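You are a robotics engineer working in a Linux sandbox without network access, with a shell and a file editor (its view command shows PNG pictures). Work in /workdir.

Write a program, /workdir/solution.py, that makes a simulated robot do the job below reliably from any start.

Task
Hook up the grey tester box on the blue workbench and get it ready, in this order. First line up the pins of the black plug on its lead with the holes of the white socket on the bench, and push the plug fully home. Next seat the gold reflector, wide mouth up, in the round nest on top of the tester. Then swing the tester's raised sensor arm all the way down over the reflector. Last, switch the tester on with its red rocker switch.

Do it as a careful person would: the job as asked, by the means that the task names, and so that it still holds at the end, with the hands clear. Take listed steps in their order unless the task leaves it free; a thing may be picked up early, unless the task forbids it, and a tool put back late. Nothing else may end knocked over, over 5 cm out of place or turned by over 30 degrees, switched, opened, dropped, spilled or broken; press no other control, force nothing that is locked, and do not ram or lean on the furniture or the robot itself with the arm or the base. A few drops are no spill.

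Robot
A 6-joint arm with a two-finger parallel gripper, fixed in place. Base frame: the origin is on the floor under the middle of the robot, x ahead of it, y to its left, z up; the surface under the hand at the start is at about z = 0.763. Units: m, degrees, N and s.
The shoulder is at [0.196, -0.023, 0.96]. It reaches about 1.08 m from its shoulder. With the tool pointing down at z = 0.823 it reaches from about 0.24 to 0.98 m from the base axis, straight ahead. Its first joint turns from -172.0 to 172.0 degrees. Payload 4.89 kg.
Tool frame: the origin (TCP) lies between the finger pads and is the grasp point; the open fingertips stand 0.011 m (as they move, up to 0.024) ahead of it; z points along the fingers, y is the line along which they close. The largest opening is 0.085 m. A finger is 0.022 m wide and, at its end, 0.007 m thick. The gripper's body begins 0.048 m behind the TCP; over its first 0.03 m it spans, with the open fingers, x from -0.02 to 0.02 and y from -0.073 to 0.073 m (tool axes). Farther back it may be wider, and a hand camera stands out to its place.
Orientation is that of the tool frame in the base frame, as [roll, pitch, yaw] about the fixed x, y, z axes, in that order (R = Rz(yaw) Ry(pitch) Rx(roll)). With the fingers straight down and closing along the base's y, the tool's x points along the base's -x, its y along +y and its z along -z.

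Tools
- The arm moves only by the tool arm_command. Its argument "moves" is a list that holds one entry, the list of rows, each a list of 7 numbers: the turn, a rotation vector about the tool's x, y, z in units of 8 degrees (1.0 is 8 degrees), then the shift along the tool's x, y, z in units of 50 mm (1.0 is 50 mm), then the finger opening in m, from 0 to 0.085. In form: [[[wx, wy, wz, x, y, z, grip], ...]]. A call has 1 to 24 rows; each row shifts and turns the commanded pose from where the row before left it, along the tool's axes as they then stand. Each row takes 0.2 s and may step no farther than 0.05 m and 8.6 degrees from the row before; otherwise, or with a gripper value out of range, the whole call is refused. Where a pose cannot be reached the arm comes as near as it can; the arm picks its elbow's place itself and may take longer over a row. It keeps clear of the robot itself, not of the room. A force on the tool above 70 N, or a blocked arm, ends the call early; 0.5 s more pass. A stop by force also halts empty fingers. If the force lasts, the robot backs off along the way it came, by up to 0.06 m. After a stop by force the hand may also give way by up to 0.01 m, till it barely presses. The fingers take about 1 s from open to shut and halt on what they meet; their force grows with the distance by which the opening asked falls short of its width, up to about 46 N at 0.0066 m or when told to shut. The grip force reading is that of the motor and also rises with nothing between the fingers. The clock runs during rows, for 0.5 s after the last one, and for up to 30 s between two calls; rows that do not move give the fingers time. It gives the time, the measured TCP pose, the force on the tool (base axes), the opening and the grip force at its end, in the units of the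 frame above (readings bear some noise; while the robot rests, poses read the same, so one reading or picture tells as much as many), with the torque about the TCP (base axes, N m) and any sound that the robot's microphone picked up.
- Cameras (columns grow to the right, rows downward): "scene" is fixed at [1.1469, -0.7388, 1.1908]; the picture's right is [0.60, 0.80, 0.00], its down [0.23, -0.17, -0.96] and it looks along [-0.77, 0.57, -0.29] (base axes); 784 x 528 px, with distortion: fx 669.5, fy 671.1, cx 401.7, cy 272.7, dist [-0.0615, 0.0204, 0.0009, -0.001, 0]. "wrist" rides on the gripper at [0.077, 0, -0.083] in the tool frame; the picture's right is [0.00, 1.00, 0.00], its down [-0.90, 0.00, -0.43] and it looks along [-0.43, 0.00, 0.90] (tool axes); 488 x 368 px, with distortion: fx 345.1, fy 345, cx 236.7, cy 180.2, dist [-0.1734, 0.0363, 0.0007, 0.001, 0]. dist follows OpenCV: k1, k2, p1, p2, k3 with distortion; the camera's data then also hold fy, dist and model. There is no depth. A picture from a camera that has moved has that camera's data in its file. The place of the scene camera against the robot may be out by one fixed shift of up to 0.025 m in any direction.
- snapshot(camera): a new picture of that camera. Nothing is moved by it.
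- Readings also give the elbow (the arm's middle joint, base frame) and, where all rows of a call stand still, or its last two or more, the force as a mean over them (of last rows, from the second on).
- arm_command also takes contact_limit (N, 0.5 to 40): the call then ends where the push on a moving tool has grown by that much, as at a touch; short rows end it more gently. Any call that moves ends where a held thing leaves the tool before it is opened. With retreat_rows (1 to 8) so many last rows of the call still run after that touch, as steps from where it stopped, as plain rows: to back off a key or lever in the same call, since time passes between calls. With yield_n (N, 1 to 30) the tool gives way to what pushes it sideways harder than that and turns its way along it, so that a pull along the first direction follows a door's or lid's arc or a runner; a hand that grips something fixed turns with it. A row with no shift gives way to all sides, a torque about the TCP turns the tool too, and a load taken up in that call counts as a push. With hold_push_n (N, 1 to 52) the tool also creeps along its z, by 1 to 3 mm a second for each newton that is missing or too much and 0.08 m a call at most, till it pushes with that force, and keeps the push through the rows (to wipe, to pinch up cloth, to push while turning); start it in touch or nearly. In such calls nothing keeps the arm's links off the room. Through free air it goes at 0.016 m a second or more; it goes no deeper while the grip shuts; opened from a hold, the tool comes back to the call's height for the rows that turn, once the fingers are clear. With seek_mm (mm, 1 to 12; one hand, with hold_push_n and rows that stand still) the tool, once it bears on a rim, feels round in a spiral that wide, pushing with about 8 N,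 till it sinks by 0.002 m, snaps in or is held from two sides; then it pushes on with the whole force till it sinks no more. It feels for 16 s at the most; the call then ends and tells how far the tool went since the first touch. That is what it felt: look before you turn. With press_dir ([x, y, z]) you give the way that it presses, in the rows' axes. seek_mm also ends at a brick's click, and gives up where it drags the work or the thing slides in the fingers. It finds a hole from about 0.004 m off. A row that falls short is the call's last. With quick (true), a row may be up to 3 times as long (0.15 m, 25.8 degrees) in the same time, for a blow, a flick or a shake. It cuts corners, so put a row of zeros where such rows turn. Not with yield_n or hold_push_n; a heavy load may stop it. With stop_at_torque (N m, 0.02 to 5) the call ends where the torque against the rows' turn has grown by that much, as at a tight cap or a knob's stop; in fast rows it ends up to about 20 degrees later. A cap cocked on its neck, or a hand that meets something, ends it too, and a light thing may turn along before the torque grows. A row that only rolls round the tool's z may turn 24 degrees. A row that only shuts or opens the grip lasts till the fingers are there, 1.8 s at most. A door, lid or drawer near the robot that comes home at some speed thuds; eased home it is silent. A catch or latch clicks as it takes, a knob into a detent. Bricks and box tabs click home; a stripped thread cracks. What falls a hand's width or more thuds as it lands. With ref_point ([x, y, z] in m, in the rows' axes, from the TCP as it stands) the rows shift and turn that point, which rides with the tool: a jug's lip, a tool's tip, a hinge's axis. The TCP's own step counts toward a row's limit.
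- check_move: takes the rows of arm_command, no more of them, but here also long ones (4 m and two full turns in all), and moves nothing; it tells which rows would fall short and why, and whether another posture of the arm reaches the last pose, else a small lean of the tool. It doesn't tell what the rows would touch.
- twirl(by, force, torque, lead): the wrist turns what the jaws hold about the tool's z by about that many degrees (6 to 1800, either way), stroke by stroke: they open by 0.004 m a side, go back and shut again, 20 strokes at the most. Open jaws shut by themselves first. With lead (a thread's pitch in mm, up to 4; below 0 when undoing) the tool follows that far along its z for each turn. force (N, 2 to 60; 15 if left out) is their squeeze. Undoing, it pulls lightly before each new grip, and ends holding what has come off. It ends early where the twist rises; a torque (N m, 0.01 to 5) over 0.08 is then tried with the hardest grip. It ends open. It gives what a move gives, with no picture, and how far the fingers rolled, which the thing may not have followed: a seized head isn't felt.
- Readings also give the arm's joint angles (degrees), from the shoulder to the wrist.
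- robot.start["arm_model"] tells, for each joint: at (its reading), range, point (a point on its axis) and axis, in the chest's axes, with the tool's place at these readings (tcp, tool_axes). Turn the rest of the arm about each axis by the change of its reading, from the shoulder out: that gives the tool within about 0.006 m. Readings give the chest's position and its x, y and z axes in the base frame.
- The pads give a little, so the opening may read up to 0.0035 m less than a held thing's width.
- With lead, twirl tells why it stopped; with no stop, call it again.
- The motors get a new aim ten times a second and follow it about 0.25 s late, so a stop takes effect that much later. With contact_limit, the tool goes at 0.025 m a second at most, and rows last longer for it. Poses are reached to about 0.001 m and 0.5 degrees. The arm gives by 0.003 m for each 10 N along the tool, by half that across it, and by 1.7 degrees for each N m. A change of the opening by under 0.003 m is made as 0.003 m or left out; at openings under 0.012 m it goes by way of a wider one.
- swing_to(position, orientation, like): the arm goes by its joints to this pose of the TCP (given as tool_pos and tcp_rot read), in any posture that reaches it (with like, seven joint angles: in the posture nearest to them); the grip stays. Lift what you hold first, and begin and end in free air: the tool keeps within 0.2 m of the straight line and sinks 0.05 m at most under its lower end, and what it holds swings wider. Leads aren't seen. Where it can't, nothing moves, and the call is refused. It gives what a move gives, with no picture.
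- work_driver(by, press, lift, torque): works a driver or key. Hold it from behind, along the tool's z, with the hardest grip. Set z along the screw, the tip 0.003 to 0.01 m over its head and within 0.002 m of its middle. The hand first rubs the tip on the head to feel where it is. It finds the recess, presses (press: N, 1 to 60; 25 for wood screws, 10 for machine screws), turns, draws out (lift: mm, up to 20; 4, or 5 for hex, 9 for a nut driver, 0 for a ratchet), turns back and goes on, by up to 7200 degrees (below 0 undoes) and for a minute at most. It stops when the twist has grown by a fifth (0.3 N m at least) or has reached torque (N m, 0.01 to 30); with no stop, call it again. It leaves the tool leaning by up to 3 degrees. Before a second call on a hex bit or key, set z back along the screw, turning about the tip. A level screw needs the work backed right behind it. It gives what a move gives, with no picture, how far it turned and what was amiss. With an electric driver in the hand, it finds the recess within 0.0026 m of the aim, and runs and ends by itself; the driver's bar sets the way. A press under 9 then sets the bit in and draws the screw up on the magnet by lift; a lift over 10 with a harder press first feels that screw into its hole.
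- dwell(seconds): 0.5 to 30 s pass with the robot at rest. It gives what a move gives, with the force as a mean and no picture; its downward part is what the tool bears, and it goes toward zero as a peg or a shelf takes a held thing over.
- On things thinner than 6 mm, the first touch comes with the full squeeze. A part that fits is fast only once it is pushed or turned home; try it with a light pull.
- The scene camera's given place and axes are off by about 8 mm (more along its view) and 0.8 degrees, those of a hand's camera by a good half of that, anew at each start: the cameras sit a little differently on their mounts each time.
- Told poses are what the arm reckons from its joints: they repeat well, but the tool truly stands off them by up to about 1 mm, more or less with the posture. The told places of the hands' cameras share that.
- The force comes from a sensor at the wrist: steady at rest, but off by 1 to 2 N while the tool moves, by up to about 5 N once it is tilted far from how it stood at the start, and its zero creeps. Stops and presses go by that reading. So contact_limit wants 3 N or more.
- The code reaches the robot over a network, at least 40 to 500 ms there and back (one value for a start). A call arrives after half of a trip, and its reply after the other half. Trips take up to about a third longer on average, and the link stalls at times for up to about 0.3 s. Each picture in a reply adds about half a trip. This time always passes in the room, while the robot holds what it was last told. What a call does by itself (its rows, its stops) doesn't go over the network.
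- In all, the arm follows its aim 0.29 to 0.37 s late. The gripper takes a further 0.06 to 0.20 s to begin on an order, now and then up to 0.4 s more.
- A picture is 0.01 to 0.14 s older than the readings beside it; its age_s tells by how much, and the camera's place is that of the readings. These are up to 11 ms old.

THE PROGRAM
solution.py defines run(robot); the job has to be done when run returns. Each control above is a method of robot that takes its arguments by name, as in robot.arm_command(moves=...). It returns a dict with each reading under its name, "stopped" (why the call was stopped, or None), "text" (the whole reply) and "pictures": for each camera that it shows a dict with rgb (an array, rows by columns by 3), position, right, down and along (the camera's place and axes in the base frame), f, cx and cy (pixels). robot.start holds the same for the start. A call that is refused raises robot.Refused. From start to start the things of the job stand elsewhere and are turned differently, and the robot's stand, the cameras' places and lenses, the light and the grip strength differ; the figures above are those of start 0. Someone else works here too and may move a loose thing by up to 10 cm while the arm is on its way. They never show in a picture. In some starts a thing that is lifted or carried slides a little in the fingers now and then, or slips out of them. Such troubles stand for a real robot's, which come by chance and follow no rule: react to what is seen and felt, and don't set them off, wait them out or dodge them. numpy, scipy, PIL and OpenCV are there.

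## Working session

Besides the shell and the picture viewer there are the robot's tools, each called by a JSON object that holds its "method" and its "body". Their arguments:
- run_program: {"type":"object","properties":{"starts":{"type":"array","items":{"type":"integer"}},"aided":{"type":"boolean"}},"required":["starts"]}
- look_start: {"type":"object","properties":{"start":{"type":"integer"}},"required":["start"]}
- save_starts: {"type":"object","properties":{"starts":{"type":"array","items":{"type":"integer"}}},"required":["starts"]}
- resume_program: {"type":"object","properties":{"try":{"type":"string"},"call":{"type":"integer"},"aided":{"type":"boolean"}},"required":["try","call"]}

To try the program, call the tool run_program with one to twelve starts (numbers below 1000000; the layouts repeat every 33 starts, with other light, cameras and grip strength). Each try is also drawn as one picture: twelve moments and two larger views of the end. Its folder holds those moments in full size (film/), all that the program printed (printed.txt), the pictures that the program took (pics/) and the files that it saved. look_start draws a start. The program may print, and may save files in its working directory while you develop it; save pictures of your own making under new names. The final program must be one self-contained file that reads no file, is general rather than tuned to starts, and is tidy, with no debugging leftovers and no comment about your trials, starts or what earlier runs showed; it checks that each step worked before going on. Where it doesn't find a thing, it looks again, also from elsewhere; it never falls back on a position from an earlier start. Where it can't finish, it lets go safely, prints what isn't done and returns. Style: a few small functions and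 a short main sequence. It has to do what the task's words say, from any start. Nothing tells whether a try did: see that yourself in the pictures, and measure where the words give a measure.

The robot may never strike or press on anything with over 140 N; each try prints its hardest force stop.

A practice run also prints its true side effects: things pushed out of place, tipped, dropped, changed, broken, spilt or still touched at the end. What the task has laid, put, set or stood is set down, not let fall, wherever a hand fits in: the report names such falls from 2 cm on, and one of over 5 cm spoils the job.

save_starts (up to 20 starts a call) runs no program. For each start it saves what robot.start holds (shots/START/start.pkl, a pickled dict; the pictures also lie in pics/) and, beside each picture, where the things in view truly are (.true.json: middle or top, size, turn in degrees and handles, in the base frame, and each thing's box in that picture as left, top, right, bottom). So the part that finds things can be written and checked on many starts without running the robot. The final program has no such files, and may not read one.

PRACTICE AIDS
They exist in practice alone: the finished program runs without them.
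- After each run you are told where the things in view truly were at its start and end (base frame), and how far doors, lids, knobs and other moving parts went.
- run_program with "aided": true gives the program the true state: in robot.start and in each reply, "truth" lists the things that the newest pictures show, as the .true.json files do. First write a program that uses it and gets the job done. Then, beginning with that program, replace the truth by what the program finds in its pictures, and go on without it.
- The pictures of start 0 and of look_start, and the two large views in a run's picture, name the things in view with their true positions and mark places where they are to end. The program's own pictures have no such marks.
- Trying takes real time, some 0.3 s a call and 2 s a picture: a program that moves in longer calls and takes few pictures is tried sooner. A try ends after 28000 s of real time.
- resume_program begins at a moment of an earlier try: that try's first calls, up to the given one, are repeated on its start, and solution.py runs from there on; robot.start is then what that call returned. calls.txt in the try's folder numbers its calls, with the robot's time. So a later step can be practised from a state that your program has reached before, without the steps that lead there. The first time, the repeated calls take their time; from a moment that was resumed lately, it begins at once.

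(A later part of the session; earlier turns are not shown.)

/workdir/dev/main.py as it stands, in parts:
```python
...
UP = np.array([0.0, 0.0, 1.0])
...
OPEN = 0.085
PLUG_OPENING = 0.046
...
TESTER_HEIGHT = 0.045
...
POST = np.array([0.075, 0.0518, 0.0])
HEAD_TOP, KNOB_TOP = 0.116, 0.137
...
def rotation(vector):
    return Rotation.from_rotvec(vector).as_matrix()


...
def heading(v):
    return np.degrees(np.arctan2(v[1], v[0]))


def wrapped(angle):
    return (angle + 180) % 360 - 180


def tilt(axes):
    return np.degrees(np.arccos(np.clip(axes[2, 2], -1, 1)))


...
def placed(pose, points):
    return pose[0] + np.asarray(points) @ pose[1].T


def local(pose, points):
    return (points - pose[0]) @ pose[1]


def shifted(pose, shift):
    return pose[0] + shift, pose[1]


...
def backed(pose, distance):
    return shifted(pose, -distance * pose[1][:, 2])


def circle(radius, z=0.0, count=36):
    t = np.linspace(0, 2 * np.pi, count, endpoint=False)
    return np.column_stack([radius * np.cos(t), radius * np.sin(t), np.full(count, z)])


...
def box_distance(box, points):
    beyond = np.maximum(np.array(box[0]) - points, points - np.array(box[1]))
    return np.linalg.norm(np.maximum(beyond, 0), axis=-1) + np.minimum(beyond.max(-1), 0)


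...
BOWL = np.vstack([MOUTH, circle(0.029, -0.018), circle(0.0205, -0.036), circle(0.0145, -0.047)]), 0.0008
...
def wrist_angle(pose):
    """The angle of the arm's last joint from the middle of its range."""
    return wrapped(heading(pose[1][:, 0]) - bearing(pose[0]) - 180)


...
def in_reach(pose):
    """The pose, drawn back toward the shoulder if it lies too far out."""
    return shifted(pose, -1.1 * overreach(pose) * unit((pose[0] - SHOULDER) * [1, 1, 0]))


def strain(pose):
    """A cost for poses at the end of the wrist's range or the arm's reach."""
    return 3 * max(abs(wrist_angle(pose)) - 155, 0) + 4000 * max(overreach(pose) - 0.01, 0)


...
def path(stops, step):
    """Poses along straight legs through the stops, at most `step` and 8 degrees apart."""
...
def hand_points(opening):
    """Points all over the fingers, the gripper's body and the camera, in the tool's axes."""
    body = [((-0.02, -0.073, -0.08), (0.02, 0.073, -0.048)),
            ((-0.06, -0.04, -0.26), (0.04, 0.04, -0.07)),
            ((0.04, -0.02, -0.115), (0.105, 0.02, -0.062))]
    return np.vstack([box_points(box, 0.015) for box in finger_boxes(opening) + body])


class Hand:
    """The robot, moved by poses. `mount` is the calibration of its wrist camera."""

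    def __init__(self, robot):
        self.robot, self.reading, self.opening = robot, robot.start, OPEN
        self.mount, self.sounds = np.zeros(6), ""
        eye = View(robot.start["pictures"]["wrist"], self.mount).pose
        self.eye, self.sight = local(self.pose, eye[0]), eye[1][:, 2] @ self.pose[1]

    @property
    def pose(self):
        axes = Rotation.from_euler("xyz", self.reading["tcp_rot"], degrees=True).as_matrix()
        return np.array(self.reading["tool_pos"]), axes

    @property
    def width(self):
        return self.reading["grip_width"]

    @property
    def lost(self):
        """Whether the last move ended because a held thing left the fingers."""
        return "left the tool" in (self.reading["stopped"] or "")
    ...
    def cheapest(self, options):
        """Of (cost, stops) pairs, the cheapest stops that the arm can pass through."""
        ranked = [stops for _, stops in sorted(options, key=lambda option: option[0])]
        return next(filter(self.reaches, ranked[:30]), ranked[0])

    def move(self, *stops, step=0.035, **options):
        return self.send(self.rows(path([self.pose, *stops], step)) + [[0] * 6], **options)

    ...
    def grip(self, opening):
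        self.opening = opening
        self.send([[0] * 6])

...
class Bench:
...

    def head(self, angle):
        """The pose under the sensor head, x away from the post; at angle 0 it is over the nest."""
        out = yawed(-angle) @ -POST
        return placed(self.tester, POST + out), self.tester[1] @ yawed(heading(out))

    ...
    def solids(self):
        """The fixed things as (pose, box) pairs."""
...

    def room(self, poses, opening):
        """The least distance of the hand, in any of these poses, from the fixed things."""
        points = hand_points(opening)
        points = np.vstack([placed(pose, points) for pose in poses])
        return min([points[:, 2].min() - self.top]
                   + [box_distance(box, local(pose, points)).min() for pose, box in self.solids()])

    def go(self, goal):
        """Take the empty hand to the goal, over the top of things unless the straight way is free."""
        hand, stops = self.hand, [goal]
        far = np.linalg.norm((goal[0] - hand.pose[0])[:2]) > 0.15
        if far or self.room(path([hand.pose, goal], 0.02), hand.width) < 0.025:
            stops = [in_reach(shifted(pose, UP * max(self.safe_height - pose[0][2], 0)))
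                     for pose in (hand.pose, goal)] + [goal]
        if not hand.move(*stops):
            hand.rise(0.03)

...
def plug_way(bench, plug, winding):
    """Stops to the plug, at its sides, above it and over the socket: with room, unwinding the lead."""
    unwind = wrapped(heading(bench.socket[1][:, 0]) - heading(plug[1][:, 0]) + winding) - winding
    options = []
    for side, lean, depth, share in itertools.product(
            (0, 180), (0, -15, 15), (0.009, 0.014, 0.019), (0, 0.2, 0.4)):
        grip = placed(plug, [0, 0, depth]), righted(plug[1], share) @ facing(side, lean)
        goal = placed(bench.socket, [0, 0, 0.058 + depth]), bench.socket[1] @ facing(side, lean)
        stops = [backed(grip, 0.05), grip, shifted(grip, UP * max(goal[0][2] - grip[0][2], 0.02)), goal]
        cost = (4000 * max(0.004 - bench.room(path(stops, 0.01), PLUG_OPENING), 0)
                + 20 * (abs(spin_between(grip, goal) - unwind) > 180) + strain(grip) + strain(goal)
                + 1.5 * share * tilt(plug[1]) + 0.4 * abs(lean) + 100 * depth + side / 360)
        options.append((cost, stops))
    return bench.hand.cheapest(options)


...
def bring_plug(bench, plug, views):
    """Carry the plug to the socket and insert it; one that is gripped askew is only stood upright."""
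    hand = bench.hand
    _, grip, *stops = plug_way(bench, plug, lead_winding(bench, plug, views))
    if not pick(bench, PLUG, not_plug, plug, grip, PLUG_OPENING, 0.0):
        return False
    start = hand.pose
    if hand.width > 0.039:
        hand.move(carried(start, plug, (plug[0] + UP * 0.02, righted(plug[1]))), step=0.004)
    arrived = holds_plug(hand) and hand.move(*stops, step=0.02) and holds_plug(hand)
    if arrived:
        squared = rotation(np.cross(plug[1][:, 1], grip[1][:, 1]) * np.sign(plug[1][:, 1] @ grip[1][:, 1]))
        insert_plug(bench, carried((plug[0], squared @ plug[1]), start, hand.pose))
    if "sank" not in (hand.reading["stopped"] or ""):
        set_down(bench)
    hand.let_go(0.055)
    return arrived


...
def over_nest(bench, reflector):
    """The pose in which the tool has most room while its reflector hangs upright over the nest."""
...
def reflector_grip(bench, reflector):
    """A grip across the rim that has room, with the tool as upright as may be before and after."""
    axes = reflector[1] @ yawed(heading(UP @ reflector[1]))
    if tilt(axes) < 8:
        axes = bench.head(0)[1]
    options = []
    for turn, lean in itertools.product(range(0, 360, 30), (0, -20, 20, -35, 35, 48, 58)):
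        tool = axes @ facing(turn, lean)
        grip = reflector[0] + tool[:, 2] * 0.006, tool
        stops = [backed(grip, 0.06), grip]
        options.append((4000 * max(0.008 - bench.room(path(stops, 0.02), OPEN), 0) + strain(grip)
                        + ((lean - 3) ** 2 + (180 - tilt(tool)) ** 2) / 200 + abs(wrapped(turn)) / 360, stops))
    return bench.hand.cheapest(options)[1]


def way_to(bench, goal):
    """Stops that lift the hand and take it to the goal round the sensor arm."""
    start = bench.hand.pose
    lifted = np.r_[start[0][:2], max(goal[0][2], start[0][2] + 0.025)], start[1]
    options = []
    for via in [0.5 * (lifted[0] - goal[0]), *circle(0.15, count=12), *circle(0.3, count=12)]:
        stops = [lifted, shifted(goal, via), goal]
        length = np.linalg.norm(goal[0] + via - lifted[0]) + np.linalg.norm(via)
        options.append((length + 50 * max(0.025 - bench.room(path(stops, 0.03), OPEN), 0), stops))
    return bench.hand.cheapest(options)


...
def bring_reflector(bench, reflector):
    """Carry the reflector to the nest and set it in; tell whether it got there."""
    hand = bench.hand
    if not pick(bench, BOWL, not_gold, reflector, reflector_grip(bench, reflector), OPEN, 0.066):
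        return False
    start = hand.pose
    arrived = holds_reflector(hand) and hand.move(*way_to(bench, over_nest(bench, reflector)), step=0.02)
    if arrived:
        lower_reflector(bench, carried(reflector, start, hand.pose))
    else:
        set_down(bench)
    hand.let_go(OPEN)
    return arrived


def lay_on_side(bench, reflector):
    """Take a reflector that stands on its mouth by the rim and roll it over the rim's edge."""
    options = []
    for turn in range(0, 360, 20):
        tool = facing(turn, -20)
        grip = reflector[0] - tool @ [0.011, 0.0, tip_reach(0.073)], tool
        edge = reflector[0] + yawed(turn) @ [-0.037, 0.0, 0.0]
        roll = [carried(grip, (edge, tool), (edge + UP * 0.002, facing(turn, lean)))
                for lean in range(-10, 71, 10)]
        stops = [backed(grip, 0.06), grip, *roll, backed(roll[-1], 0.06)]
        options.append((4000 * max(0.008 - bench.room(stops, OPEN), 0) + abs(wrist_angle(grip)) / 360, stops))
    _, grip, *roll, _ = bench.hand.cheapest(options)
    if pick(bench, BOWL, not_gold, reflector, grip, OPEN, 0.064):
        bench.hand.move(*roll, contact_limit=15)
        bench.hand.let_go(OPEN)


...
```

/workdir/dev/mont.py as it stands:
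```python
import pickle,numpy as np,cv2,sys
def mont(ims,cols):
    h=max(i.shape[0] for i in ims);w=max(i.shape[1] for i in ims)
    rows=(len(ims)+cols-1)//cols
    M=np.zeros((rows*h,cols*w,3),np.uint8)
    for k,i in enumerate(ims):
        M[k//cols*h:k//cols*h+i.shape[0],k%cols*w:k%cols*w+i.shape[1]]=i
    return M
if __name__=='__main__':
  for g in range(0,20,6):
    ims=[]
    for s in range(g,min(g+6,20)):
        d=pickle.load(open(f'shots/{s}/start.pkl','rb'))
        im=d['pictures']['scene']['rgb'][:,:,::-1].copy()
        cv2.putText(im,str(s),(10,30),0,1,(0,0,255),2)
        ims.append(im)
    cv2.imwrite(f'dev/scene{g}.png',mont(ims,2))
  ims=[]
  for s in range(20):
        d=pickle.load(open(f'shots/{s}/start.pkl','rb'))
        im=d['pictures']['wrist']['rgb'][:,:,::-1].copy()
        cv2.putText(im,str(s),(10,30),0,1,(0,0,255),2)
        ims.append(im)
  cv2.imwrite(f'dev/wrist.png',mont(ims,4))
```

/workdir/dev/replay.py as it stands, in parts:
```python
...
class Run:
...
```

View /workdir/runs/024_start83/film.png

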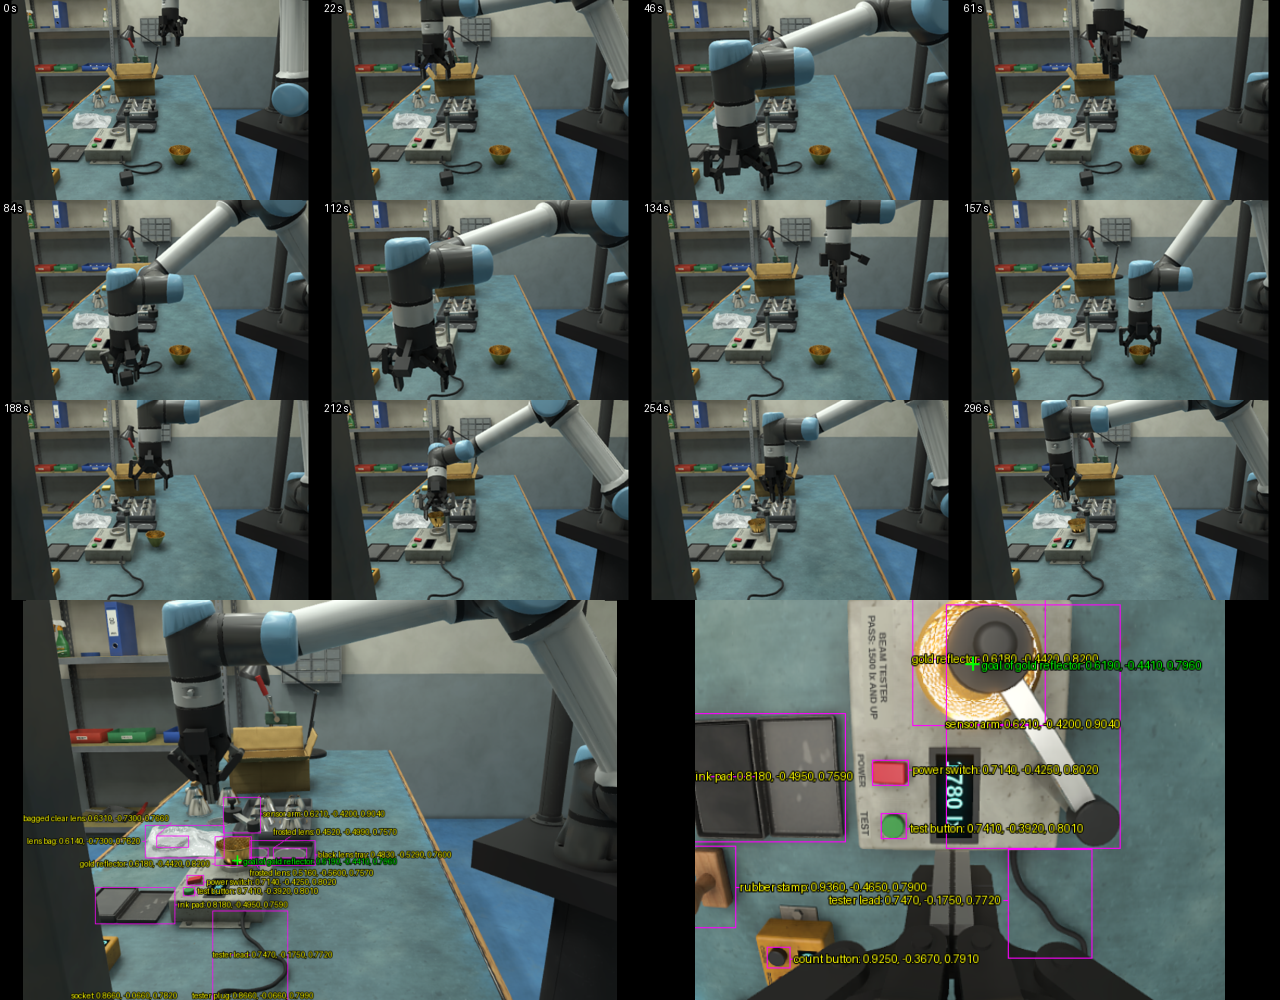

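```bash
cd /workdir/dev; cat > t30.py <<'EOF'
from replay import *
np.set_printoptions(precision=4,suppress=True,linewidth=200)
R=Run(24,83); b=R.bench; h=R.hand
for k in (71,72,73,74,75,76,77):
    t,a,r=R.L[k]
    print(k,t,r['text'][:700] if t=='check_move' or k in(75,76) else '')
    if 'tool_pos' in r: print('   ',r['tool_pos'],r['tcp_rot'],r.get('joint angles'),r['wrist_force'],r['ft_torque'])
h.reading=R.L[71][2]; p=h.pose
poses=[p]
for k in (74,75):
    for row in R.L[k][1]['moves'][0]:
        p=(placed(p,np.array(row[3:6])*0.05),p[1]@rotation(np.radians(np.array(row[:3])*8))); poses.append(p)
pts=hand_points(OPEN)
for i,p in enumerate(poses):
    w=placed(p,pts)
    ds=[box_distance(box,local(pose,w)) for pose,box in b.solids()]
    j=int(np.argmin([d.min() for d in ds]))
    print(i,p[0],round(heading(p[1][:,0])),local(b.tester,p[0]),'room %.3f'%ds[j].min(),j,pts[ds[j].argmin()])
print(b.head(b.arm_angle)[0], placed(b.tester,POST))
EOF
python t30.py
```

```text
71 arm_command 
    [0.5353, -0.1803, 0.7928] [-179.8, 0.1, -126.1] [-36.1, 22.3, 0.0, 122.1, 144.6, 89.9, -90.0] [-0.7, 0.3, 3.3] [0.05, 0.0, 0.01]
72 check_move every row is in reach
73 check_move every row is in reach
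74 arm_command 
    [0.5427, -0.2839, 0.8664] [-178.6, 1.3, 77.8] [-43.5, 20.0, 0.0, 109.6, 129.2, 91.8, 58.7] [3.2, 5.1, 1.0] [-0.41, 0.22, 0.1]
75 arm_command clock: 165.3
tool_pos: [0.5664, -0.3667, 0.8606]
tcp_rot: [178.0, -0.1, 37.3]
wrist_force: [-4.8, 0.9, -2.9]
ft_torque: [0.03, -0.08, -0.2]
grip_width: 0.0741
grip_force: 50.7
joint angles: [-48.2, 26.8, 0.0, 100.9, 129.8, 90.1, 94.4]
elbow: [0.1929, -0.139, 1.339]
joints allow a turn about the tool's z of: [80.0, -270.0]
chest position: [0.0003, -0.0006, 0.9599]
chest axes: [[1.0, -0.0004, -0.0001], [0.0004, 1.0, 0.0002], [0.0001, -0.0002, 1.0]]
stops so far: 1, the hardest at 91 N
stopped in row 11: the force on the tool passed its limit at 91 N (the readings are from after the stop); the commanded pose is now the measured one
    [0.5664, -0.3667, 0.8606] [178.0, -0.1, 37.3] [-48.2, 26.8, 0.0, 100.9, 129.8, 90.1, 94.4] [-4.8, 0.9, -2.9] [0.03, -0.08, -0.2]
76 arm_command clock: 166.7
tool_pos: [0.5665, -0.3668, 0.86]
tcp_rot: [178.1, -0.4, 37.2]
wrist_force: [-6.1, 0.8, -0.7]
ft_torque: [-0.03, -0.25, -0.22]
grip_width: 0.0741
grip_force: 51.2
joint angles: [-48.4, 27.0, 0.0, 100.8, 129.7, 89.8, 94.5]
elbow: [0.1941, -0.1399, 1.3392]
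joints allow a turn about the tool's z of: [80.0, -270.0]
chest position: [-0.0001, -0.0002, 0.96]
chest axes: [[1.0, 0.0, 0.0001], [0.0, 1.0, 0.0], [-0.0001, 0.0, 1.0]]
stops so far: 1, the hardest at 91 N
stopped in row 3: the force on the tool changed by as much as was asked; the commanded pose now lies on the row's line, as far along as the tool got
    [0.5665, -0.3668, 0.86] [178.1, -0.4, 37.2] [-48.4, 27.0, 0.0, 100.8, 129.7, 89.8, 94.5] [-6.1, 0.8, -0.7] [-0.03, -0.25, -0.22]
77 arm_command 
    [0.5637, -0.3645, 0.8559] [178.3, -0.5, 36.6] [-48.5, 27.0, 0.0, 101.5, 130.3, 89.7, 95.0] [-11.9, 8.9, -5.6] [-0.16, -0.22, -0.18]
0 [ 0.5353 -0.1803  0.7928] -126 [ 0.1422  0.2345 -0.0035] room 0.037 6 [ 0.04   -0.04   -0.0992]
1 [ 0.5353 -0.1803  0.8114] -126 [0.1422 0.2345 0.0151] room 0.037 6 [ 0.04   -0.04   -0.0846]
2 [ 0.5353 -0.1803  0.8299] -126 [0.1422 0.2345 0.0336] room 0.037 6 [ 0.04 -0.04 -0.07]
3 [ 0.5353 -0.1803  0.8485] -126 [0.1422 0.2345 0.0522] room 0.038 6 [ 0.04 -0.04 -0.07]
4 [ 0.5353 -0.1803  0.867 ] -126 [0.1422 0.2345 0.0707] room 0.045 6 [ 0.04 -0.04 -0.07]
5 [ 0.5356 -0.1855  0.867 ] -134 [0.1385 0.2308 0.0707] room 0.031 6 [ 0.02   -0.0745 -0.0375]
6 [ 0.5359 -0.1908  0.867 ] -142 [0.1348 0.2272 0.0707] room 0.018 6 [ 0.02   -0.0745 -0.0375]
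7 [ 0.5362 -0.196   0.867 ] -149 [0.131  0.2235 0.0707] room 0.005 6 [ 0.02   -0.0745 -0.0375]
8 [ 0.5366 -0.2013  0.867 ] -157 [0.1273 0.2198 0.0707] room 0.001 6 [ 0.02   -0.0745 -0.025 ]
9 [ 0.5369 -0.2065  0.867 ] -165 [0.1235 0.2161 0.0707] room -0.003 6 [ 0.0067 -0.0745 -0.025 ]
10 [ 0.5372 -0.2117  0.867 ] -173 [0.1198 0.2125 0.0707] room -0.007 6 [-0.0067 -0.0745 -0.0375]
11 [ 0.5375 -0.217   0.867 ] 179 [0.116  0.2088 0.0707] room -0.007 6 [-0.02   -0.0745 -0.0375]
12 [ 0.5378 -0.2222  0.867 ] 172 [0.1123 0.2051 0.0707] room -0.007 6 [-0.02   -0.0745 -0.0375]
13 [ 0.5381 -0.2275  0.867 ] 164 [0.1085 0.2014 0.0707] room -0.003 6 [-0.02   -0.0638 -0.025 ]
14 [ 0.5384 -0.2327  0.867 ] 156 [0.1048 0.1977 0.0707] room 0.001 6 [-0.02   -0.0638 -0.025 ]
15 [ 0.5387 -0.2379  0.867 ] 148 [0.101  0.1941 0.0707] room 0.005 7 [-0.0457 -0.04   -0.07  ]
16 [ 0.5391 -0.2432  0.867 ] 140 [0.0973 0.1904 0.0707] room 0.004 7 [-0.0457 -0.0267 -0.07  ]
17 [ 0.5394 -0.2484  0.867 ] 133 [0.0935 0.1867 0.0707] room 0.004 7 [-0.0457 -0.0267 -0.07  ]
18 [ 0.5397 -0.2537  0.867 ] 125 [0.0898 0.183  0.0707] room 0.004 6 [-0.02   0.    -0.048]
19 [ 0.54   -0.2589  0.867 ] 117 [0.0861 0.1794 0.0707] room 0.003 6 [-0.02   0.    -0.048]
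20 [ 0.5403 -0.2641  0.867 ] 109 [0.0823 0.1757 0.0707] room 0.003 6 [-0.02   0.    -0.048]
21 [ 0.5406 -0.2694  0.867 ] 101 [0.0786 0.172  0.0707] room 0.003 6 [-0.02    0.0146 -0.048 ]
22 [ 0.5409 -0.2746  0.867 ] 94 [0.0748 0.1683 0.0707] room -0.003 7 [-0.02    0.0146 -0.0587]
23 [ 0.5412 -0.2799  0.867 ] 86 [0.0711 0.1646 0.0707] room -0.006 7 [-0.02    0.0146 -0.0587]
24 [ 0.5416 -0.2851  0.867 ] 78 [0.0673 0.161  0.0707] room -0.006 5 [-0.02    0.0425 -0.0375]
25 [ 0.5419 -0.2904  0.867 ] 70 [0.0636 0.1573 0.0707] room -0.008 5 [-0.02    0.0745 -0.0375]
26 [ 0.5422 -0.2956  0.867 ] 62 [0.0598 0.1536 0.0707] room -0.007 5 [-0.0067  0.0745 -0.0375]
27 [ 0.5425 -0.3008  0.867 ] 55 [0.0561 0.1499 0.0707] room -0.006 5 [ 0.0067  0.0745 -0.0375]
28 [ 0.5428 -0.3061  0.867 ] 47 [0.0523 0.1462 0.0707] room -0.007 5 [ 0.02    0.0532 -0.0375]
29 [ 0.5431 -0.3113  0.867 ] 39 [0.0486 0.1426 0.0707] room -0.003 7 [ 0.02    0.     -0.0587]
30 [ 0.5525 -0.3276  0.867 ] 39 [0.0425 0.1248 0.0707] room -0.002 7 [ 0.02   -0.0292 -0.0587]
31 [ 0.5619 -0.3438  0.867 ] 39 [0.0364 0.1071 0.0707] room -0.007 6 [ 0.02   -0.0425 -0.0375]
32 [ 0.5712 -0.36    0.867 ] 39 [0.0303 0.0894 0.0707] room -0.007 6 [ 0.02   -0.0532 -0.0375]
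33 [ 0.5806 -0.3763  0.867 ] 39 [0.0242 0.0716 0.0707] room -0.007 6 [ 0.02   -0.0745 -0.025 ]
34 [ 0.59   -0.3925  0.867 ] 39 [0.0182 0.0539 0.0707] room -0.000 6 [ 0.02   -0.0745 -0.025 ]
35 [ 0.5994 -0.4087  0.867 ] 39 [0.0121 0.0362 0.0707] room 0.016 4 [ 0.066 -0.02  -0.062]
36 [ 0.6087 -0.425   0.867 ] 39 [0.006  0.0184 0.0707] room 0.021 4 [ 0.053 -0.02  -0.062]
37 [ 0.6181 -0.4412  0.867 ] 39 [-0.0001  0.0007  0.0707] room 0.032 4 [ 0.04 -0.04 -0.07]
38 [ 0.6181 -0.4412  0.867 ] 39 [-0.0001  0.0007  0.0707] room 0.032 4 [ 0.04 -0.04 -0.07]
[ 0.5551 -0.2975  0.7963] [ 0.6289 -0.351   0.7963]
```

```bash
cd /workdir/dev; grep -H "left the tool\|slid\|slip" ../runs/0*/dbg.txt | cut -c1-170 | head -50; cat > t31.py <<'EOF'
from replay import *
import os
np.set_printoptions(precision=3,suppress=True,linewidth=200)
for d in sorted(glob.glob('/workdir/runs/0*_start*')):
    run,start=int(os.path.basename(d)[:3]),int(d.split('start')[1])
    if run<11 or not os.path.exists(d+'/log.pkl'): continue
    try: R=Run(run,start)
    except Exception as e: continue
    b,h=R.bench,R.hand
    if b.tester is None: continue
    prev=R.L[0][2]; worst={}
    for k,(t,a,r) in enumerate(R.L[1:],1):
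        if t=='arm_command':
            h.reading=prev; p=h.pose; poses=[p]
            for row in a['moves'][0]:
                p=(placed(p,np.array(row[3:6])*0.05),p[1]@rotation(np.radians(np.array(row[:3])*8))); poses.append(p)
            g=a['moves'][0][0][6]
            kind='refl' if abs(g-0.066)<1e-6 else 'plug' if (g==0 and 0.03<prev['grip_width']<0.045) else None
            if kind and len(poses)>4:
                worst[kind]=min(worst.get(kind,1),b.room(poses,OPEN if kind=='refl' else 0.036))
                f=np.linalg.norm(r['wrist_force'])
        if 'tool_pos' in r: prev=r
    print(run,start,start%33,'arm %.0f'%b.arm_angle,{k:round(v,3) for k,v in worst.items()})
EOF
python t31.py
```

```text
../runs/007_start0/dbg.txt:  #78 stopped in row 2: the held thing left the tool; the commanded pose is now the measured one
../runs/007_start0/dbg.txt:swung [-0.5, 0.1, -0.2] stopped in row 2: the held thing left the tool; the commanded pose is now the measured one
../runs/013_start43/dbg.txt: 39   #39 INJECTED: a held thing left the tool at row 7 of 24, width 0.0000
../runs/013_start43/dbg.txt: 84   #84 INJECTED: a held thing left the tool at row 3 of 24, width 0.0660
../runs/013_start44/dbg.txt: 43   #43 INJECTED: a held thing left the tool at row 8 of 15, width 0.0000
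../runs/013_start44/dbg.txt: 88   #88 INJECTED: a held thing left the tool at row 17 of 24, width 0.0661
../runs/013_start45/dbg.txt: 37   #37 INJECTED: a held thing left the tool at row 11 of 16, width 0.0000
../runs/013_start45/dbg.txt: 82   #82 INJECTED: a held thing left the tool at row 3 of 24, width 0.0659
../runs/013_start46/dbg.txt: 35   #35 INJECTED: a held thing left the tool at row 4 of 16, width 0.0000
../runs/013_start46/dbg.txt: 80   #80 INJECTED: a held thing left the tool at row 10 of 24, width 0.0660
../runs/013_start47/dbg.txt: 39   #39 INJECTED: a held thing left the tool at row 17 of 24, width 0.0481
../runs/013_start47/dbg.txt: 86   #86 INJECTED: a held thing left the tool at row 3 of 24, width 0.0663
../runs/013_start48/dbg.txt: 41   #41 INJECTED: a held thing left the tool at row 5 of 14, width 0.0000
../runs/013_start48/dbg.txt: 86   #86 INJECTED: a held thing left the tool at row 16 of 24, width 0.0660
../runs/015_start43/dbg.txt: 71   #71 INJECTED: a held thing left the tool at row 7 of 24, width 0.0660
../runs/015_start45/dbg.txt: 68   #68 INJECTED: a held thing left the tool at row 21 of 24, width 0.0659
../runs/015_start46/dbg.txt: 66   #66 INJECTED: a held thing left the tool at row 7 of 24, width 0.0660
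../runs/015_start48/dbg.txt: 42   #42 stopped in row 6: the held thing left the tool; the commanded pose is now the measured one
../runs/015_start48/dbg.txt: 91   #91 INJECTED: a held thing left the tool at row 8 of 24, width 0.0664
../runs/015_start49/dbg.txt: 66   #66 INJECTED: a held thing left the tool at row 11 of 24, width 0.0663
../runs/015_start50/dbg.txt: 68   #68 INJECTED: a held thing left the tool at row 17 of 24, width 0.0660
../runs/016_start49/dbg.txt: 36   #36 INJECTED: a held thing left the tool at row 11 of 22, width 0.0000
../runs/016_start49/dbg.txt: 84   #84 INJECTED: a held thing left the tool at row 4 of 24, width 0.0663
../runs/016_start50/dbg.txt: 38   #38 INJECTED: a held thing left the tool at row 9 of 13, width 0.0000
../runs/016_start50/dbg.txt: 86   #86 INJECTED: a held thing left the tool at row 14 of 24, width 0.0660
../runs/016_start51/dbg.txt: 38   #38 INJECTED: a held thing left the tool at row 7 of 22, width 0.0000
../runs/016_start51/dbg.txt: 86   #86 INJECTED: a held thing left the tool at row 10 of 24, width 0.0660
../runs/016_start52/dbg.txt: 40   #40 INJECTED: a held thing left the tool at row 7 of 17, width 0.0000
../runs/016_start52/dbg.txt: 88   #88 INJECTED: a held thing left the tool at row 9 of 24, width 0.0663
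../runs/016_start70/dbg.txt: 37   #37 INJECTED: a held thing left the tool at row 14 of 24, width 0.0359
../runs/016_start70/dbg.txt: 97   #97 INJECTED: a held thing left the tool at row 18 of 24, width 0.0659
../runs/016_start74/dbg.txt: 42   #42 INJECTED: a held thing left the tool at row 3 of 16, width 0.0000
../runs/016_start74/dbg.txt: 90   #90 INJECTED: a held thing left the tool at row 18 of 24, width 0.0663
../runs/017_start50/dbg.txt: 44   #44 stopped in row 6: the held thing left the tool; the commanded pose is now the measured one
../runs/017_start50/dbg.txt: 62   #62 stopped in row 6: the held thing left the tool; the commanded pose is now the measured one
../runs/018_start50/dbg.txt: 17   #17 stopped in row 4: the held thing left the tool; the commanded pose is now the measured one
../runs/018_start50/dbg.txt: 35   #35 stopped in row 5: the held thing left the tool; the commanded pose is now the measured one
../runs/018_start50/dbg.txt: 53   #53 stopped in row 4: the held thing left the tool; the commanded pose is now the measured one
../runs/018_start50/dbg.txt: 71   #71 stopped in row 4: the held thing left the tool; the commanded pose is now the measured one
../runs/018_start50/dbg.txt: 89   #89 stopped in row 4: the held thing left the tool; the commanded pose is now the measured one
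../runs/018_start50/dbg.txt:107   #107 stopped in row 4: the held thing left the tool; the commanded pose is now the measured one
../runs/019_start50/dbg.txt: 17   #17 stopped in row 8: the held thing left the tool; the commanded pose is now the measured one
../runs/021_start66/dbg.txt: 36   #36 INJECTED: a held thing left the tool at row 12 of 23, width 0.0000
../runs/021_start66/dbg.txt: 85   #85 INJECTED: a held thing left the tool at row 5 of 24, width 0.0661
../runs/021_start66/dbg.txt:110   #110 INJECTED: a held thing left the tool at row 12 of 24, width 0.0661
../runs/021_start67/dbg.txt: 38   #38 INJECTED: a held thing left the tool at row 10 of 21, width 0.0000
../runs/021_start67/dbg.txt:120   #120 INJECTED: a held thing left the tool at row 12 of 24, width 0.0660
../runs/021_start67/dbg.txt:140   #140 INJECTED: a held thing left the tool at row 3 of 24, width 0.0664
../runs/021_start68/dbg.txt: 38   #38 INJECTED: a held thing left the tool at row 16 of 24, width 0.0000
../runs/021_start68/dbg.txt: 87   #87 INJECTED: a held thing left the tool at row 2 of 24, width 0.0665
11 17 17 arm 120 {'plug': np.float64(0.011), 'refl': np.float64(0.012)}
11 18 18 arm 120 {'plug': np.float64(0.01), 'refl': np.float64(0.012)}
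11 19 19 arm 120 {'plug': np.float64(0.01), 'refl': np.float64(0.011)}
11 8 8 arm 120 {'plug': np.float64(0.009), 'refl': np.float64(0.012)}
12 33 0 arm 120 {'plug': np.float64(0.01), 'refl': np.float64(0.012)}
12 34 1 arm 120 {'plug': np.float64(0.011), 'refl': np.float64(0.011)}
12 35 2 arm 120 {'plug': np.float64(0.012), 'refl': np.float64(0.011)}
12 36 3 arm 120 {'plug': np.float64(0.011), 'refl': np.float64(0.011)}
12 37 4 arm 120 {'plug': np.float64(0.01), 'refl': np.float64(0.0)}
12 38 5 arm 120 {'plug': np.float64(-0.001), 'refl': np.float64(0.013)}
12 39 6 arm 120 {'plug': np.float64(0.009), 'refl': np.float64(0.01)}
12 40 7 arm 120 {'plug': np.float64(0.007), 'refl': np.float64(0.011)}
12 41 8 arm 120 {'plug': np.float64(0.011), 'refl': np.float64(0.011)}
12 42 9 arm 120 {'plug': np.float64(0.011), 'refl': np.float64(0.012)}
13 43 10 arm 120 {'plug': np.float64(0.01), 'refl': np.float64(-0.022)}
13 44 11 arm 120 {'plug': np.float64(0.01), 'refl': np.float64(-0.0)}
13 45 12 arm 120 {'plug': np.float64(0.01), 'refl': np.float64(0.029)}
13 46 13 arm 120 {'plug': np.float64(0.011), 'refl': np.float64(0.029)}
13 47 14 arm 120 {'plug': np.float64(0.011), 'refl': np.float64(0.011)}
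13 48 15 arm 120 {'plug': np.float64(0.012), 'refl': np.float64(-0.022)}
15 43 10 arm 120 {'plug': np.float64(0.012), 'refl': np.float64(0.011)}
15 45 12 arm 120 {'plug': np.float64(0.012), 'refl': np.float64(-0.004)}
15 46 13 arm 120 {'plug': np.float64(0.01), 'refl': np.float64(0.012)}
15 48 15 arm 120 {'plug': np.float64(0.01), 'refl': np.float64(0.012)}
15 49 16 arm 120 {'plug': np.float64(0.014), 'refl': np.float64(0.028)}
15 50 17 arm 120 {'plug': np.float64(0.01), 'refl': np.float64(0.012)}
16 49 16 arm 120 {'plug': np.float64(0.011), 'refl': np.float64(0.007)}
16 50 17 arm 120 {'plug': np.float64(0.011), 'refl': np.float64(0.016)}
16 51 18 arm 120 {'plug': np.float64(0.011), 'refl': np.float64(0.012)}
16 52 19 arm 120 {'plug': np.float64(0.01), 'refl': np.float64(0.012)}
16 70 4 arm 120 {'plug': np.float64(-0.005), 'refl': np.float64(0.012)}
16 74 8 arm 120 {'plug': np.float64(0.011), 'refl': np.float64(0.009)}
17 50 17 arm 120 {}
18 50 17 arm 120 {}
19 50 17 arm 120 {'refl': np.float64(0.011)}
20 50 17 arm 120 {'refl': np.float64(0.011)}
21 66 0 arm 120 {'plug': np.float64(0.01), 'refl': np.float64(0.0)}
21 67 1 arm 120 {'plug': np.float64(0.01), 'refl': np.float64(-0.0)}
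21 68 2 arm 120 {'plug': np.float64(0.012), 'refl': np.float64(0.011)}
21 69 3 arm 120 {'plug': np.float64(0.011), 'refl': np.float64(0.011)}
21 71 5 arm 120 {'plug': np.float64(-0.001), 'refl': np.float64(0.012)}
21 72 6 arm 120 {'plug': np.float64(0.009), 'refl': np.float64(0.01)}
21 75 9 arm 120 {'plug': np.float64(0.011), 'refl': np.float64(0.012)}
22 73 7 arm 120 {'plug': np.float64(0.011), 'refl': np.float64(0.011)}
22 76 10 arm 120 {'plug': np.float64(0.01), 'refl': np.float64(0.003)}
22 77 11 arm 120 {'plug': np.float64(0.008), 'refl': np.float64(0.011)}
22 78 12 arm 120 {'plug': np.float64(0.011), 'refl': np.float64(-0.003)}
22 79 13 arm 120 {'plug': np.float64(-0.021), 'refl': np.float64(0.01)}
22 80 14 arm 120 {'plug': np.float64(0.01), 'refl': np.float64(0.001)}
22 81 15 arm 120 {'plug': np.float64(0.01), 'refl': np.float64(0.0)}
22 82 16 arm 120 {'plug': np.float64(-0.008)}
23 82 16 arm 120 {'plug': np.float64(0.007), 'refl': np.float64(0.0)}
24 104 5 arm 120 {'plug': np.float64(0.001), 'refl': np.float64(0.001)}
24 106 7 arm 120 {'plug': np.float64(0.009), 'refl': np.float64(0.013)}
24 108 9 arm 120 {'plug': np.float64(0.01), 'refl': np.float64(0.001)}
24 83 17 arm 120 {'plug': np.float64(0.011), 'refl': np.float64(-0.022)}
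24 84 18 arm 120 {'plug': np.float64(0.01), 'refl': np.float64(0.01)}
24 85 19 arm 120 {'plug': np.float64(0.009), 'refl': np.float64(0.012)}
```

```bash
cd /workdir/dev; cp main.py main_v5.py; python - <<'EOF'
s=open('main.py').read()
def rep(a,b,n=1):
    global s
    assert s.count(a)==n,(a,s.count(a))
    s=s.replace(a,b)
rep('''    @property
    def safe_height(self):
        return self.top + TESTER_HEIGHT + KNOB_TOP + 0.045

''','''    def raised(self, pose, extra=0.0):
        """The pose, lifted to a height at which the hand passes over everything."""
        height = self.top + TESTER_HEIGHT + KNOB_TOP + 0.045 + extra
        return in_reach(shifted(pose, UP * max(height - pose[0][2], 0)))

''')
rep('''    def room(self, poses, opening):
        """The least distance of the hand, in any of these poses, from the fixed things."""
        points = hand_points(opening)
        points = np.vstack([placed(pose, points) for pose in poses])
        return min([points[:, 2].min() - self.top]
                   + [box_distance(box, local(pose, points)).min() for pose, box in self.solids()])
''','''    def room(self, stops, points):
        """How near these points of the tool come to the fixed things, at each step through the stops."""
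        points = np.array([placed(pose, points) for pose in stops[:1] + path(stops, 0.015)])
        gaps = [box_distance(box, local(pose, points)) for pose, box in self.solids()]
        return np.min([points[..., 2] - self.top, *gaps], (0, 2))

    def crowding(self, stops, points, margin):
        """A cost for each step through the stops that leaves less room than the margin."""
        return np.linalg.norm(np.maximum(margin - self.room(stops, points), 0))
''')
rep('''        if far or self.room(path([hand.pose, goal], 0.02), hand.width) < 0.025:
            stops = [in_reach(shifted(pose, UP * max(self.safe_height - pose[0][2], 0)))
                     for pose in (hand.pose, goal)] + [goal]
''','''        if far or self.room([hand.pose, goal], hand_points(hand.width)).min() < 0.025:
            stops = [self.raised(hand.pose), self.raised(goal), goal]
''')
open('main.py','w').write(s)
EOF
grep -n "room(\|safe_height" main.py; python - <<'EOF'
import sys; sys.path.insert(0,'/workdir/dev')
from main import *
print(len(hand_points(OPEN)))
EOF
```

```text
563:    def room(self, stops, points):
571:        return np.linalg.norm(np.maximum(margin - self.room(stops, points), 0))
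577:        if far or self.room([hand.pose, goal], hand_points(hand.width)).min() < 0.025:
804:        cost = (4000 * max(0.004 - bench.room(path(stops, 0.01), PLUG_OPENING), 0)
949:        options.append((1000 * max(0.02 - bench.room(stops, OPEN), 0) + strain(stops[-1])
964:        options.append((4000 * max(0.008 - bench.room(path(stops, 0.02), OPEN), 0) + strain(grip)
977:        options.append((length + 50 * max(0.025 - bench.room(path(stops, 0.03), OPEN), 0), stops))
1026:        options.append((4000 * max(0.008 - bench.room(stops, OPEN), 0) + abs(wrist_angle(grip)) / 360, stops))
1278
```

```bash
cd /workdir/dev; python - <<'EOF'
s=open('main.py').read()
def rep(a,b,n=1):
    global s
    assert s.count(a)==n,(a,s.count(a))
    s=s.replace(a,b)
rep('''    def room(self, stops, points):
        """How near these points of the tool come to the fixed things, at each step through the stops."""
        points = np.array([placed(pose, points) for pose in stops[:1] + path(stops, 0.015)])
        gaps = [box_distance(box, local(pose, points)) for pose, box in self.solids()]
        return np.min([points[..., 2] - self.top, *gaps], (0, 2))

    def crowding(self, stops, points, margin):
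        """A cost for each step through the stops that leaves less room than the margin."""
        return np.linalg.norm(np.maximum(margin - self.room(stops, points), 0))
''','''    def crowding(self, stops, opening, margin, load=()):
        """How much room the hand and its load lack of the margin, over all steps through the stops."""
        points = np.vstack([hand_points(opening), *load])
        points = np.array([placed(pose, points) for pose in stops[:1] + path(stops, 0.015)])
        gaps = [box_distance(box, local(pose, points)) for pose, box in self.solids()]
        room = np.min([points[..., 2] - self.top, *gaps], (0, 2))
        return np.linalg.norm(np.maximum(margin - room, 0))
''')
rep('''        if far or self.room([hand.pose, goal], hand_points(hand.width)).min() < 0.025:
''','''        if far or self.crowding([hand.pose, goal], hand.width, 0.025) > 0:
''')
rep('''        stops = [backed(grip, 0.05), grip, shifted(grip, UP * max(goal[0][2] - grip[0][2], 0.02)), goal]
        cost = (4000 * max(0.004 - bench.room(path(stops, 0.01), PLUG_OPENING), 0)
''','''        stops = [*bench.approach(grip), shifted(grip, UP * max(goal[0][2] - grip[0][2], 0.02)), goal]
        cost = (4000 * bench.crowding(stops, PLUG_OPENING, 0.004)
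''')
rep('''    _, grip, *stops = plug_way(''','''    _, _, grip, *stops = plug_way(''')
rep('''    def head(self, angle):
''','''    def approach(self, grip):
        """The stops by which the hand comes down to a grip."""
        return [self.raised(backed(grip, 0.055)), backed(grip, 0.055), grip]

    def head(self, angle):
''')
rep('''        options.append((1000 * max(0.02 - bench.room(stops, OPEN), 0) + strain(stops[-1])
''','''        options.append((1000 * bench.crowding(stops, OPEN, 0.02) + strain(stops[-1])
''')
rep('''        stops = [backed(grip, 0.06), grip]
        options.append((4000 * max(0.008 - bench.room(path(stops, 0.02), OPEN), 0) + strain(grip)
                        + ((lean - 3) ** 2 + (180 - tilt(tool)) ** 2) / 200 + abs(wrapped(turn)) / 360, stops))
    return bench.hand.cheapest(options)[1]
''','''        stops = bench.approach(grip)
        options.append((4000 * bench.crowding(stops, OPEN, 0.008) + strain(grip)
                        + ((lean - 3) ** 2 + (180 - tilt(tool)) ** 2) / 200 + abs(wrapped(turn)) / 360, stops))
    return bench.hand.cheapest(options)[-1]
''')
rep('''def way_to(bench, goal):
    """Stops that lift the hand and take it to the goal round the sensor arm."""
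    start = bench.hand.pose
    lifted = np.r_[start[0][:2], max(goal[0][2], start[0][2] + 0.025)], start[1]
    options = []
    for via in [0.5 * (lifted[0] - goal[0]), *circle(0.15, count=12), *circle(0.3, count=12)]:
        stops = [lifted, shifted(goal, via), goal]
        length = np.linalg.norm(goal[0] + via - lifted[0]) + np.linalg.norm(via)
        options.append((length + 50 * max(0.025 - bench.room(path(stops, 0.03), OPEN), 0), stops))
    return bench.hand.cheapest(options)
''','''def way_to_nest(bench, reflector):
    """Stops that lift the held reflector and take it to the nest, round the sensor arm or else over it."""
    start, goal = bench.hand.pose, over_nest(bench, reflector)
    lifted = np.r_[start[0][:2], max(goal[0][2], start[0][2] + 0.025)], start[1]
    vias = [0.5 * (lifted[0] - goal[0]), *circle(0.12, count=12), *circle(0.2, count=12)]
    ways = [[lifted, shifted(goal, via), goal] for via in vias]
    ways.append([lifted, bench.raised(lifted, 0.035), bench.raised(goal, 0.035), goal])
    load = local(start, placed(reflector, BOWL[0]))
    return bench.hand.cheapest(
        (50 * bench.crowding(stops, OPEN, 0.02, load)
         + sum(np.linalg.norm(b[0] - a[0]) for a, b in zip(stops, stops[1:])), stops) for stops in ways)
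''')
rep('''hand.move(*way_to(bench, over_nest(bench, reflector)), step=0.02)''','''hand.move(*way_to_nest(bench, reflector), step=0.02)''')
rep('''        stops = [backed(grip, 0.06), grip, *roll, backed(roll[-1], 0.06)]
        options.append((4000 * max(0.008 - bench.room(stops, OPEN), 0) + abs(wrist_angle(grip)) / 360, stops))
    _, grip, *roll, _ = bench.hand.cheapest(options)
''','''        stops = [*bench.approach(grip), *roll, backed(roll[-1], 0.06)]
        options.append((4000 * bench.crowding(stops, OPEN, 0.008) + abs(wrist_angle(grip)) / 360, stops))
    _, _, grip, *roll, _ = bench.hand.cheapest(options)
''')
open('main.py','w').write(s)
EOF
cat > t32.py <<'EOF'
from replay import *
import os,time
import main_v5 as old
np.set_printoptions(precision=3,suppress=True,linewidth=200)
def room(b,stops,opening,load=()):
    points = np.vstack([hand_points(opening), *load])
    points = np.array([placed(pose, points) for pose in stops[:1] + path(stops, 0.01)])
    gaps = [box_distance(box, local(pose, points)) for pose, box in b.solids()]
    return np.min([points[..., 2] - b.top, *gaps], (0, 2)).min()
def setpose(h,p):
    h.reading=dict(h.reading); h.reading['tool_pos']=list(p[0]); h.reading['tcp_rot']=list(Rotation.from_matrix(p[1]).as_euler('xyz',degrees=True))
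Hand.reaches=lambda s,stops: True
old.Hand.reaches=lambda s,stops: True
if __name__=='__main__':
  for d in sorted(glob.glob('/workdir/runs/0*_start*')):
    run,start=int(os.path.basename(d)[:3]),int(d.split('start')[1])
    if run not in (11,12,21,22,23,24) or not os.path.exists(d+'/log.pkl'): continue
    R=Run(run,start); b,h=R.bench,R.hand
    for l in open(d+'/dbg.txt'):
        m=re.search(r'reflector_pose \[(.*?)\] yaw (\S+) tilt (\S+)',l)
        if not m or float(m[3])>10: continue
        refl=np.array(m[1].split(),float),np.eye(3)
        t0=time.time()
        g=reflector_grip(b,refl); setpose(h,g); t1=time.time()
        st=way_to_nest(b,refl); t2=time.time()
        load=local(g,placed(refl,BOWL[0]))
        print(run,start,local(b.tester,refl[0]),'grip room %.3f tilt %.0f'%(room(b,b.approach(g),OPEN),180-tilt(g[1])),'HIGH' if len(st)==4 else local(b.tester,st[1][0]),'room %.3f'%room(b,st,OPEN),'with load %.3f'%room(b,st,OPEN,load),'t %.1f %.1f'%(t1-t0,t2-t1))
EOF
python t32.py
```

```text
24 104 [0.026 0.316 0.002] grip room 0.030 tilt 0 HIGH room 0.030 with load 0.015 t 1.1 1.3
24 106 [-0.163  0.376  0.002] grip room 0.030 tilt 0 HIGH room 0.030 with load 0.015 t 1.1 1.4
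24 108 [-0.205  0.341  0.002] grip room 0.030 tilt 0 [-0.114  0.037  0.069] room 0.029 with load 0.015 t 1.1 1.4
24 83 [0.142 0.235 0.001] grip room 0.029 tilt 0 HIGH room 0.028 with load 0.015 t 1.3 1.1
24 83 [0.016 0.146 0.001] grip room 0.011 tilt 35 [-0.02   0.118  0.07 ] room 0.024 with load 0.015 t 1.2 0.9
24 84 [-0.075  0.332  0.002] grip room 0.030 tilt 0 HIGH room 0.029 with load 0.015 t 1.2 1.2
24 85 [-0.101  0.251  0.001] grip room 0.029 tilt 0 HIGH room 0.030 with load 0.015 t 1.2 1.4
```

```bash
cd /workdir/dev; cat data.py | head -30; ls ../shots | head -30; cat > t33.py <<'EOF'
from t32 import *
import json
from multiprocessing import Pool
def setup(n):
    R=Run(24,83); b,h=R.bench,R.hand
    T={}
    for f in glob.glob(f'/workdir/shots/{n}/**/*.true.json',recursive=True):
        j=json.load(open(f)); 
        for t in (j if isinstance(j,list) else j.get('things',j.get('truth'))): T[t['name']]=t
    return T
if __name__=='__main__':
    T=setup(3)
    for k,v in T.items(): print(k,str(v)[:250])
EOF
python t33.py
```

```text
import pickle,glob,numpy as np
from mont import mont
def load(run):
    D={}
    for d in sorted(glob.glob(f'/workdir/runs/{run:03d}_start*'),key=lambda x:int(x.split('start')[-1])):
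        try: L=pickle.load(open(d+'/log.pkl','rb'))
        except FileNotFoundError: continue
        T={}
        for t,r in L:
            for x in r.get('truth',[]): T.setdefault(x['name'],x)
        D[int(d.split('start')[-1])]=(L,T)
    return D
def u8(a): return np.clip(np.nan_to_num(a),0,255).astype(np.uint8)
0
1
10
11
12
13
14
15
16
17
18
19
2
3
4
5
6
7
8
9
tester plug {'name': 'tester plug', 'centre': [0.689, -0.133, 0.788], 'size': [0.034, 0.036, 0.049], 'yaw': 128.0, 'tilt': 0, 'foot_top_z': [0.763, 0.813], 'box': [387, 292, 405, 317]}
socket {'name': 'socket', 'centre': [0.862, -0.056, 0.794], 'size': [0.084, 0.084, 0.022], 'yaw': 49.0, 'tilt': 0, 'foot_top_z': [0.784, 0.806], 'box': [384, 268, 429, 283]}
gold reflector {'name': 'gold reflector', 'centre': [0.316, -0.39, 0.787], 'size': [0.075, 0.073, 0.047], 'yaw': 101.0, 'tilt': 0, 'foot_top_z': [0.763, 0.81], 'box': [391, 380, 447, 427]}
tester nest {'name': 'tester nest', 'top': [0.616, -0.431, 0.808], 'size': [0.037, 0.037], 'yaw': 49.0}
sensor arm {'name': 'sensor arm', 'centre': [0.569, -0.299, 0.916], 'handles': [[0.552, -0.286, 0.942]], 'moves': 'turns', 'axis': [0.0, 0.0, -1.0], 'pivot': [0.625, -0.34, 0.908], 'now': 120.0, 'shut_open': [0.0, 120.0], 'box': [423, 250, 487, 280]}
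power switch {'name': 'power switch', 'centre': [0.71, -0.413, 0.814], 'moves': 'turns', 'axis': [0.66, 0.75, 0.0], 'pivot': [0.71, -0.414, 0.81], 'now': -12.0, 'shut_open': [-12.0, 12.0], 'box': [524, 309, 541, 319]}
```

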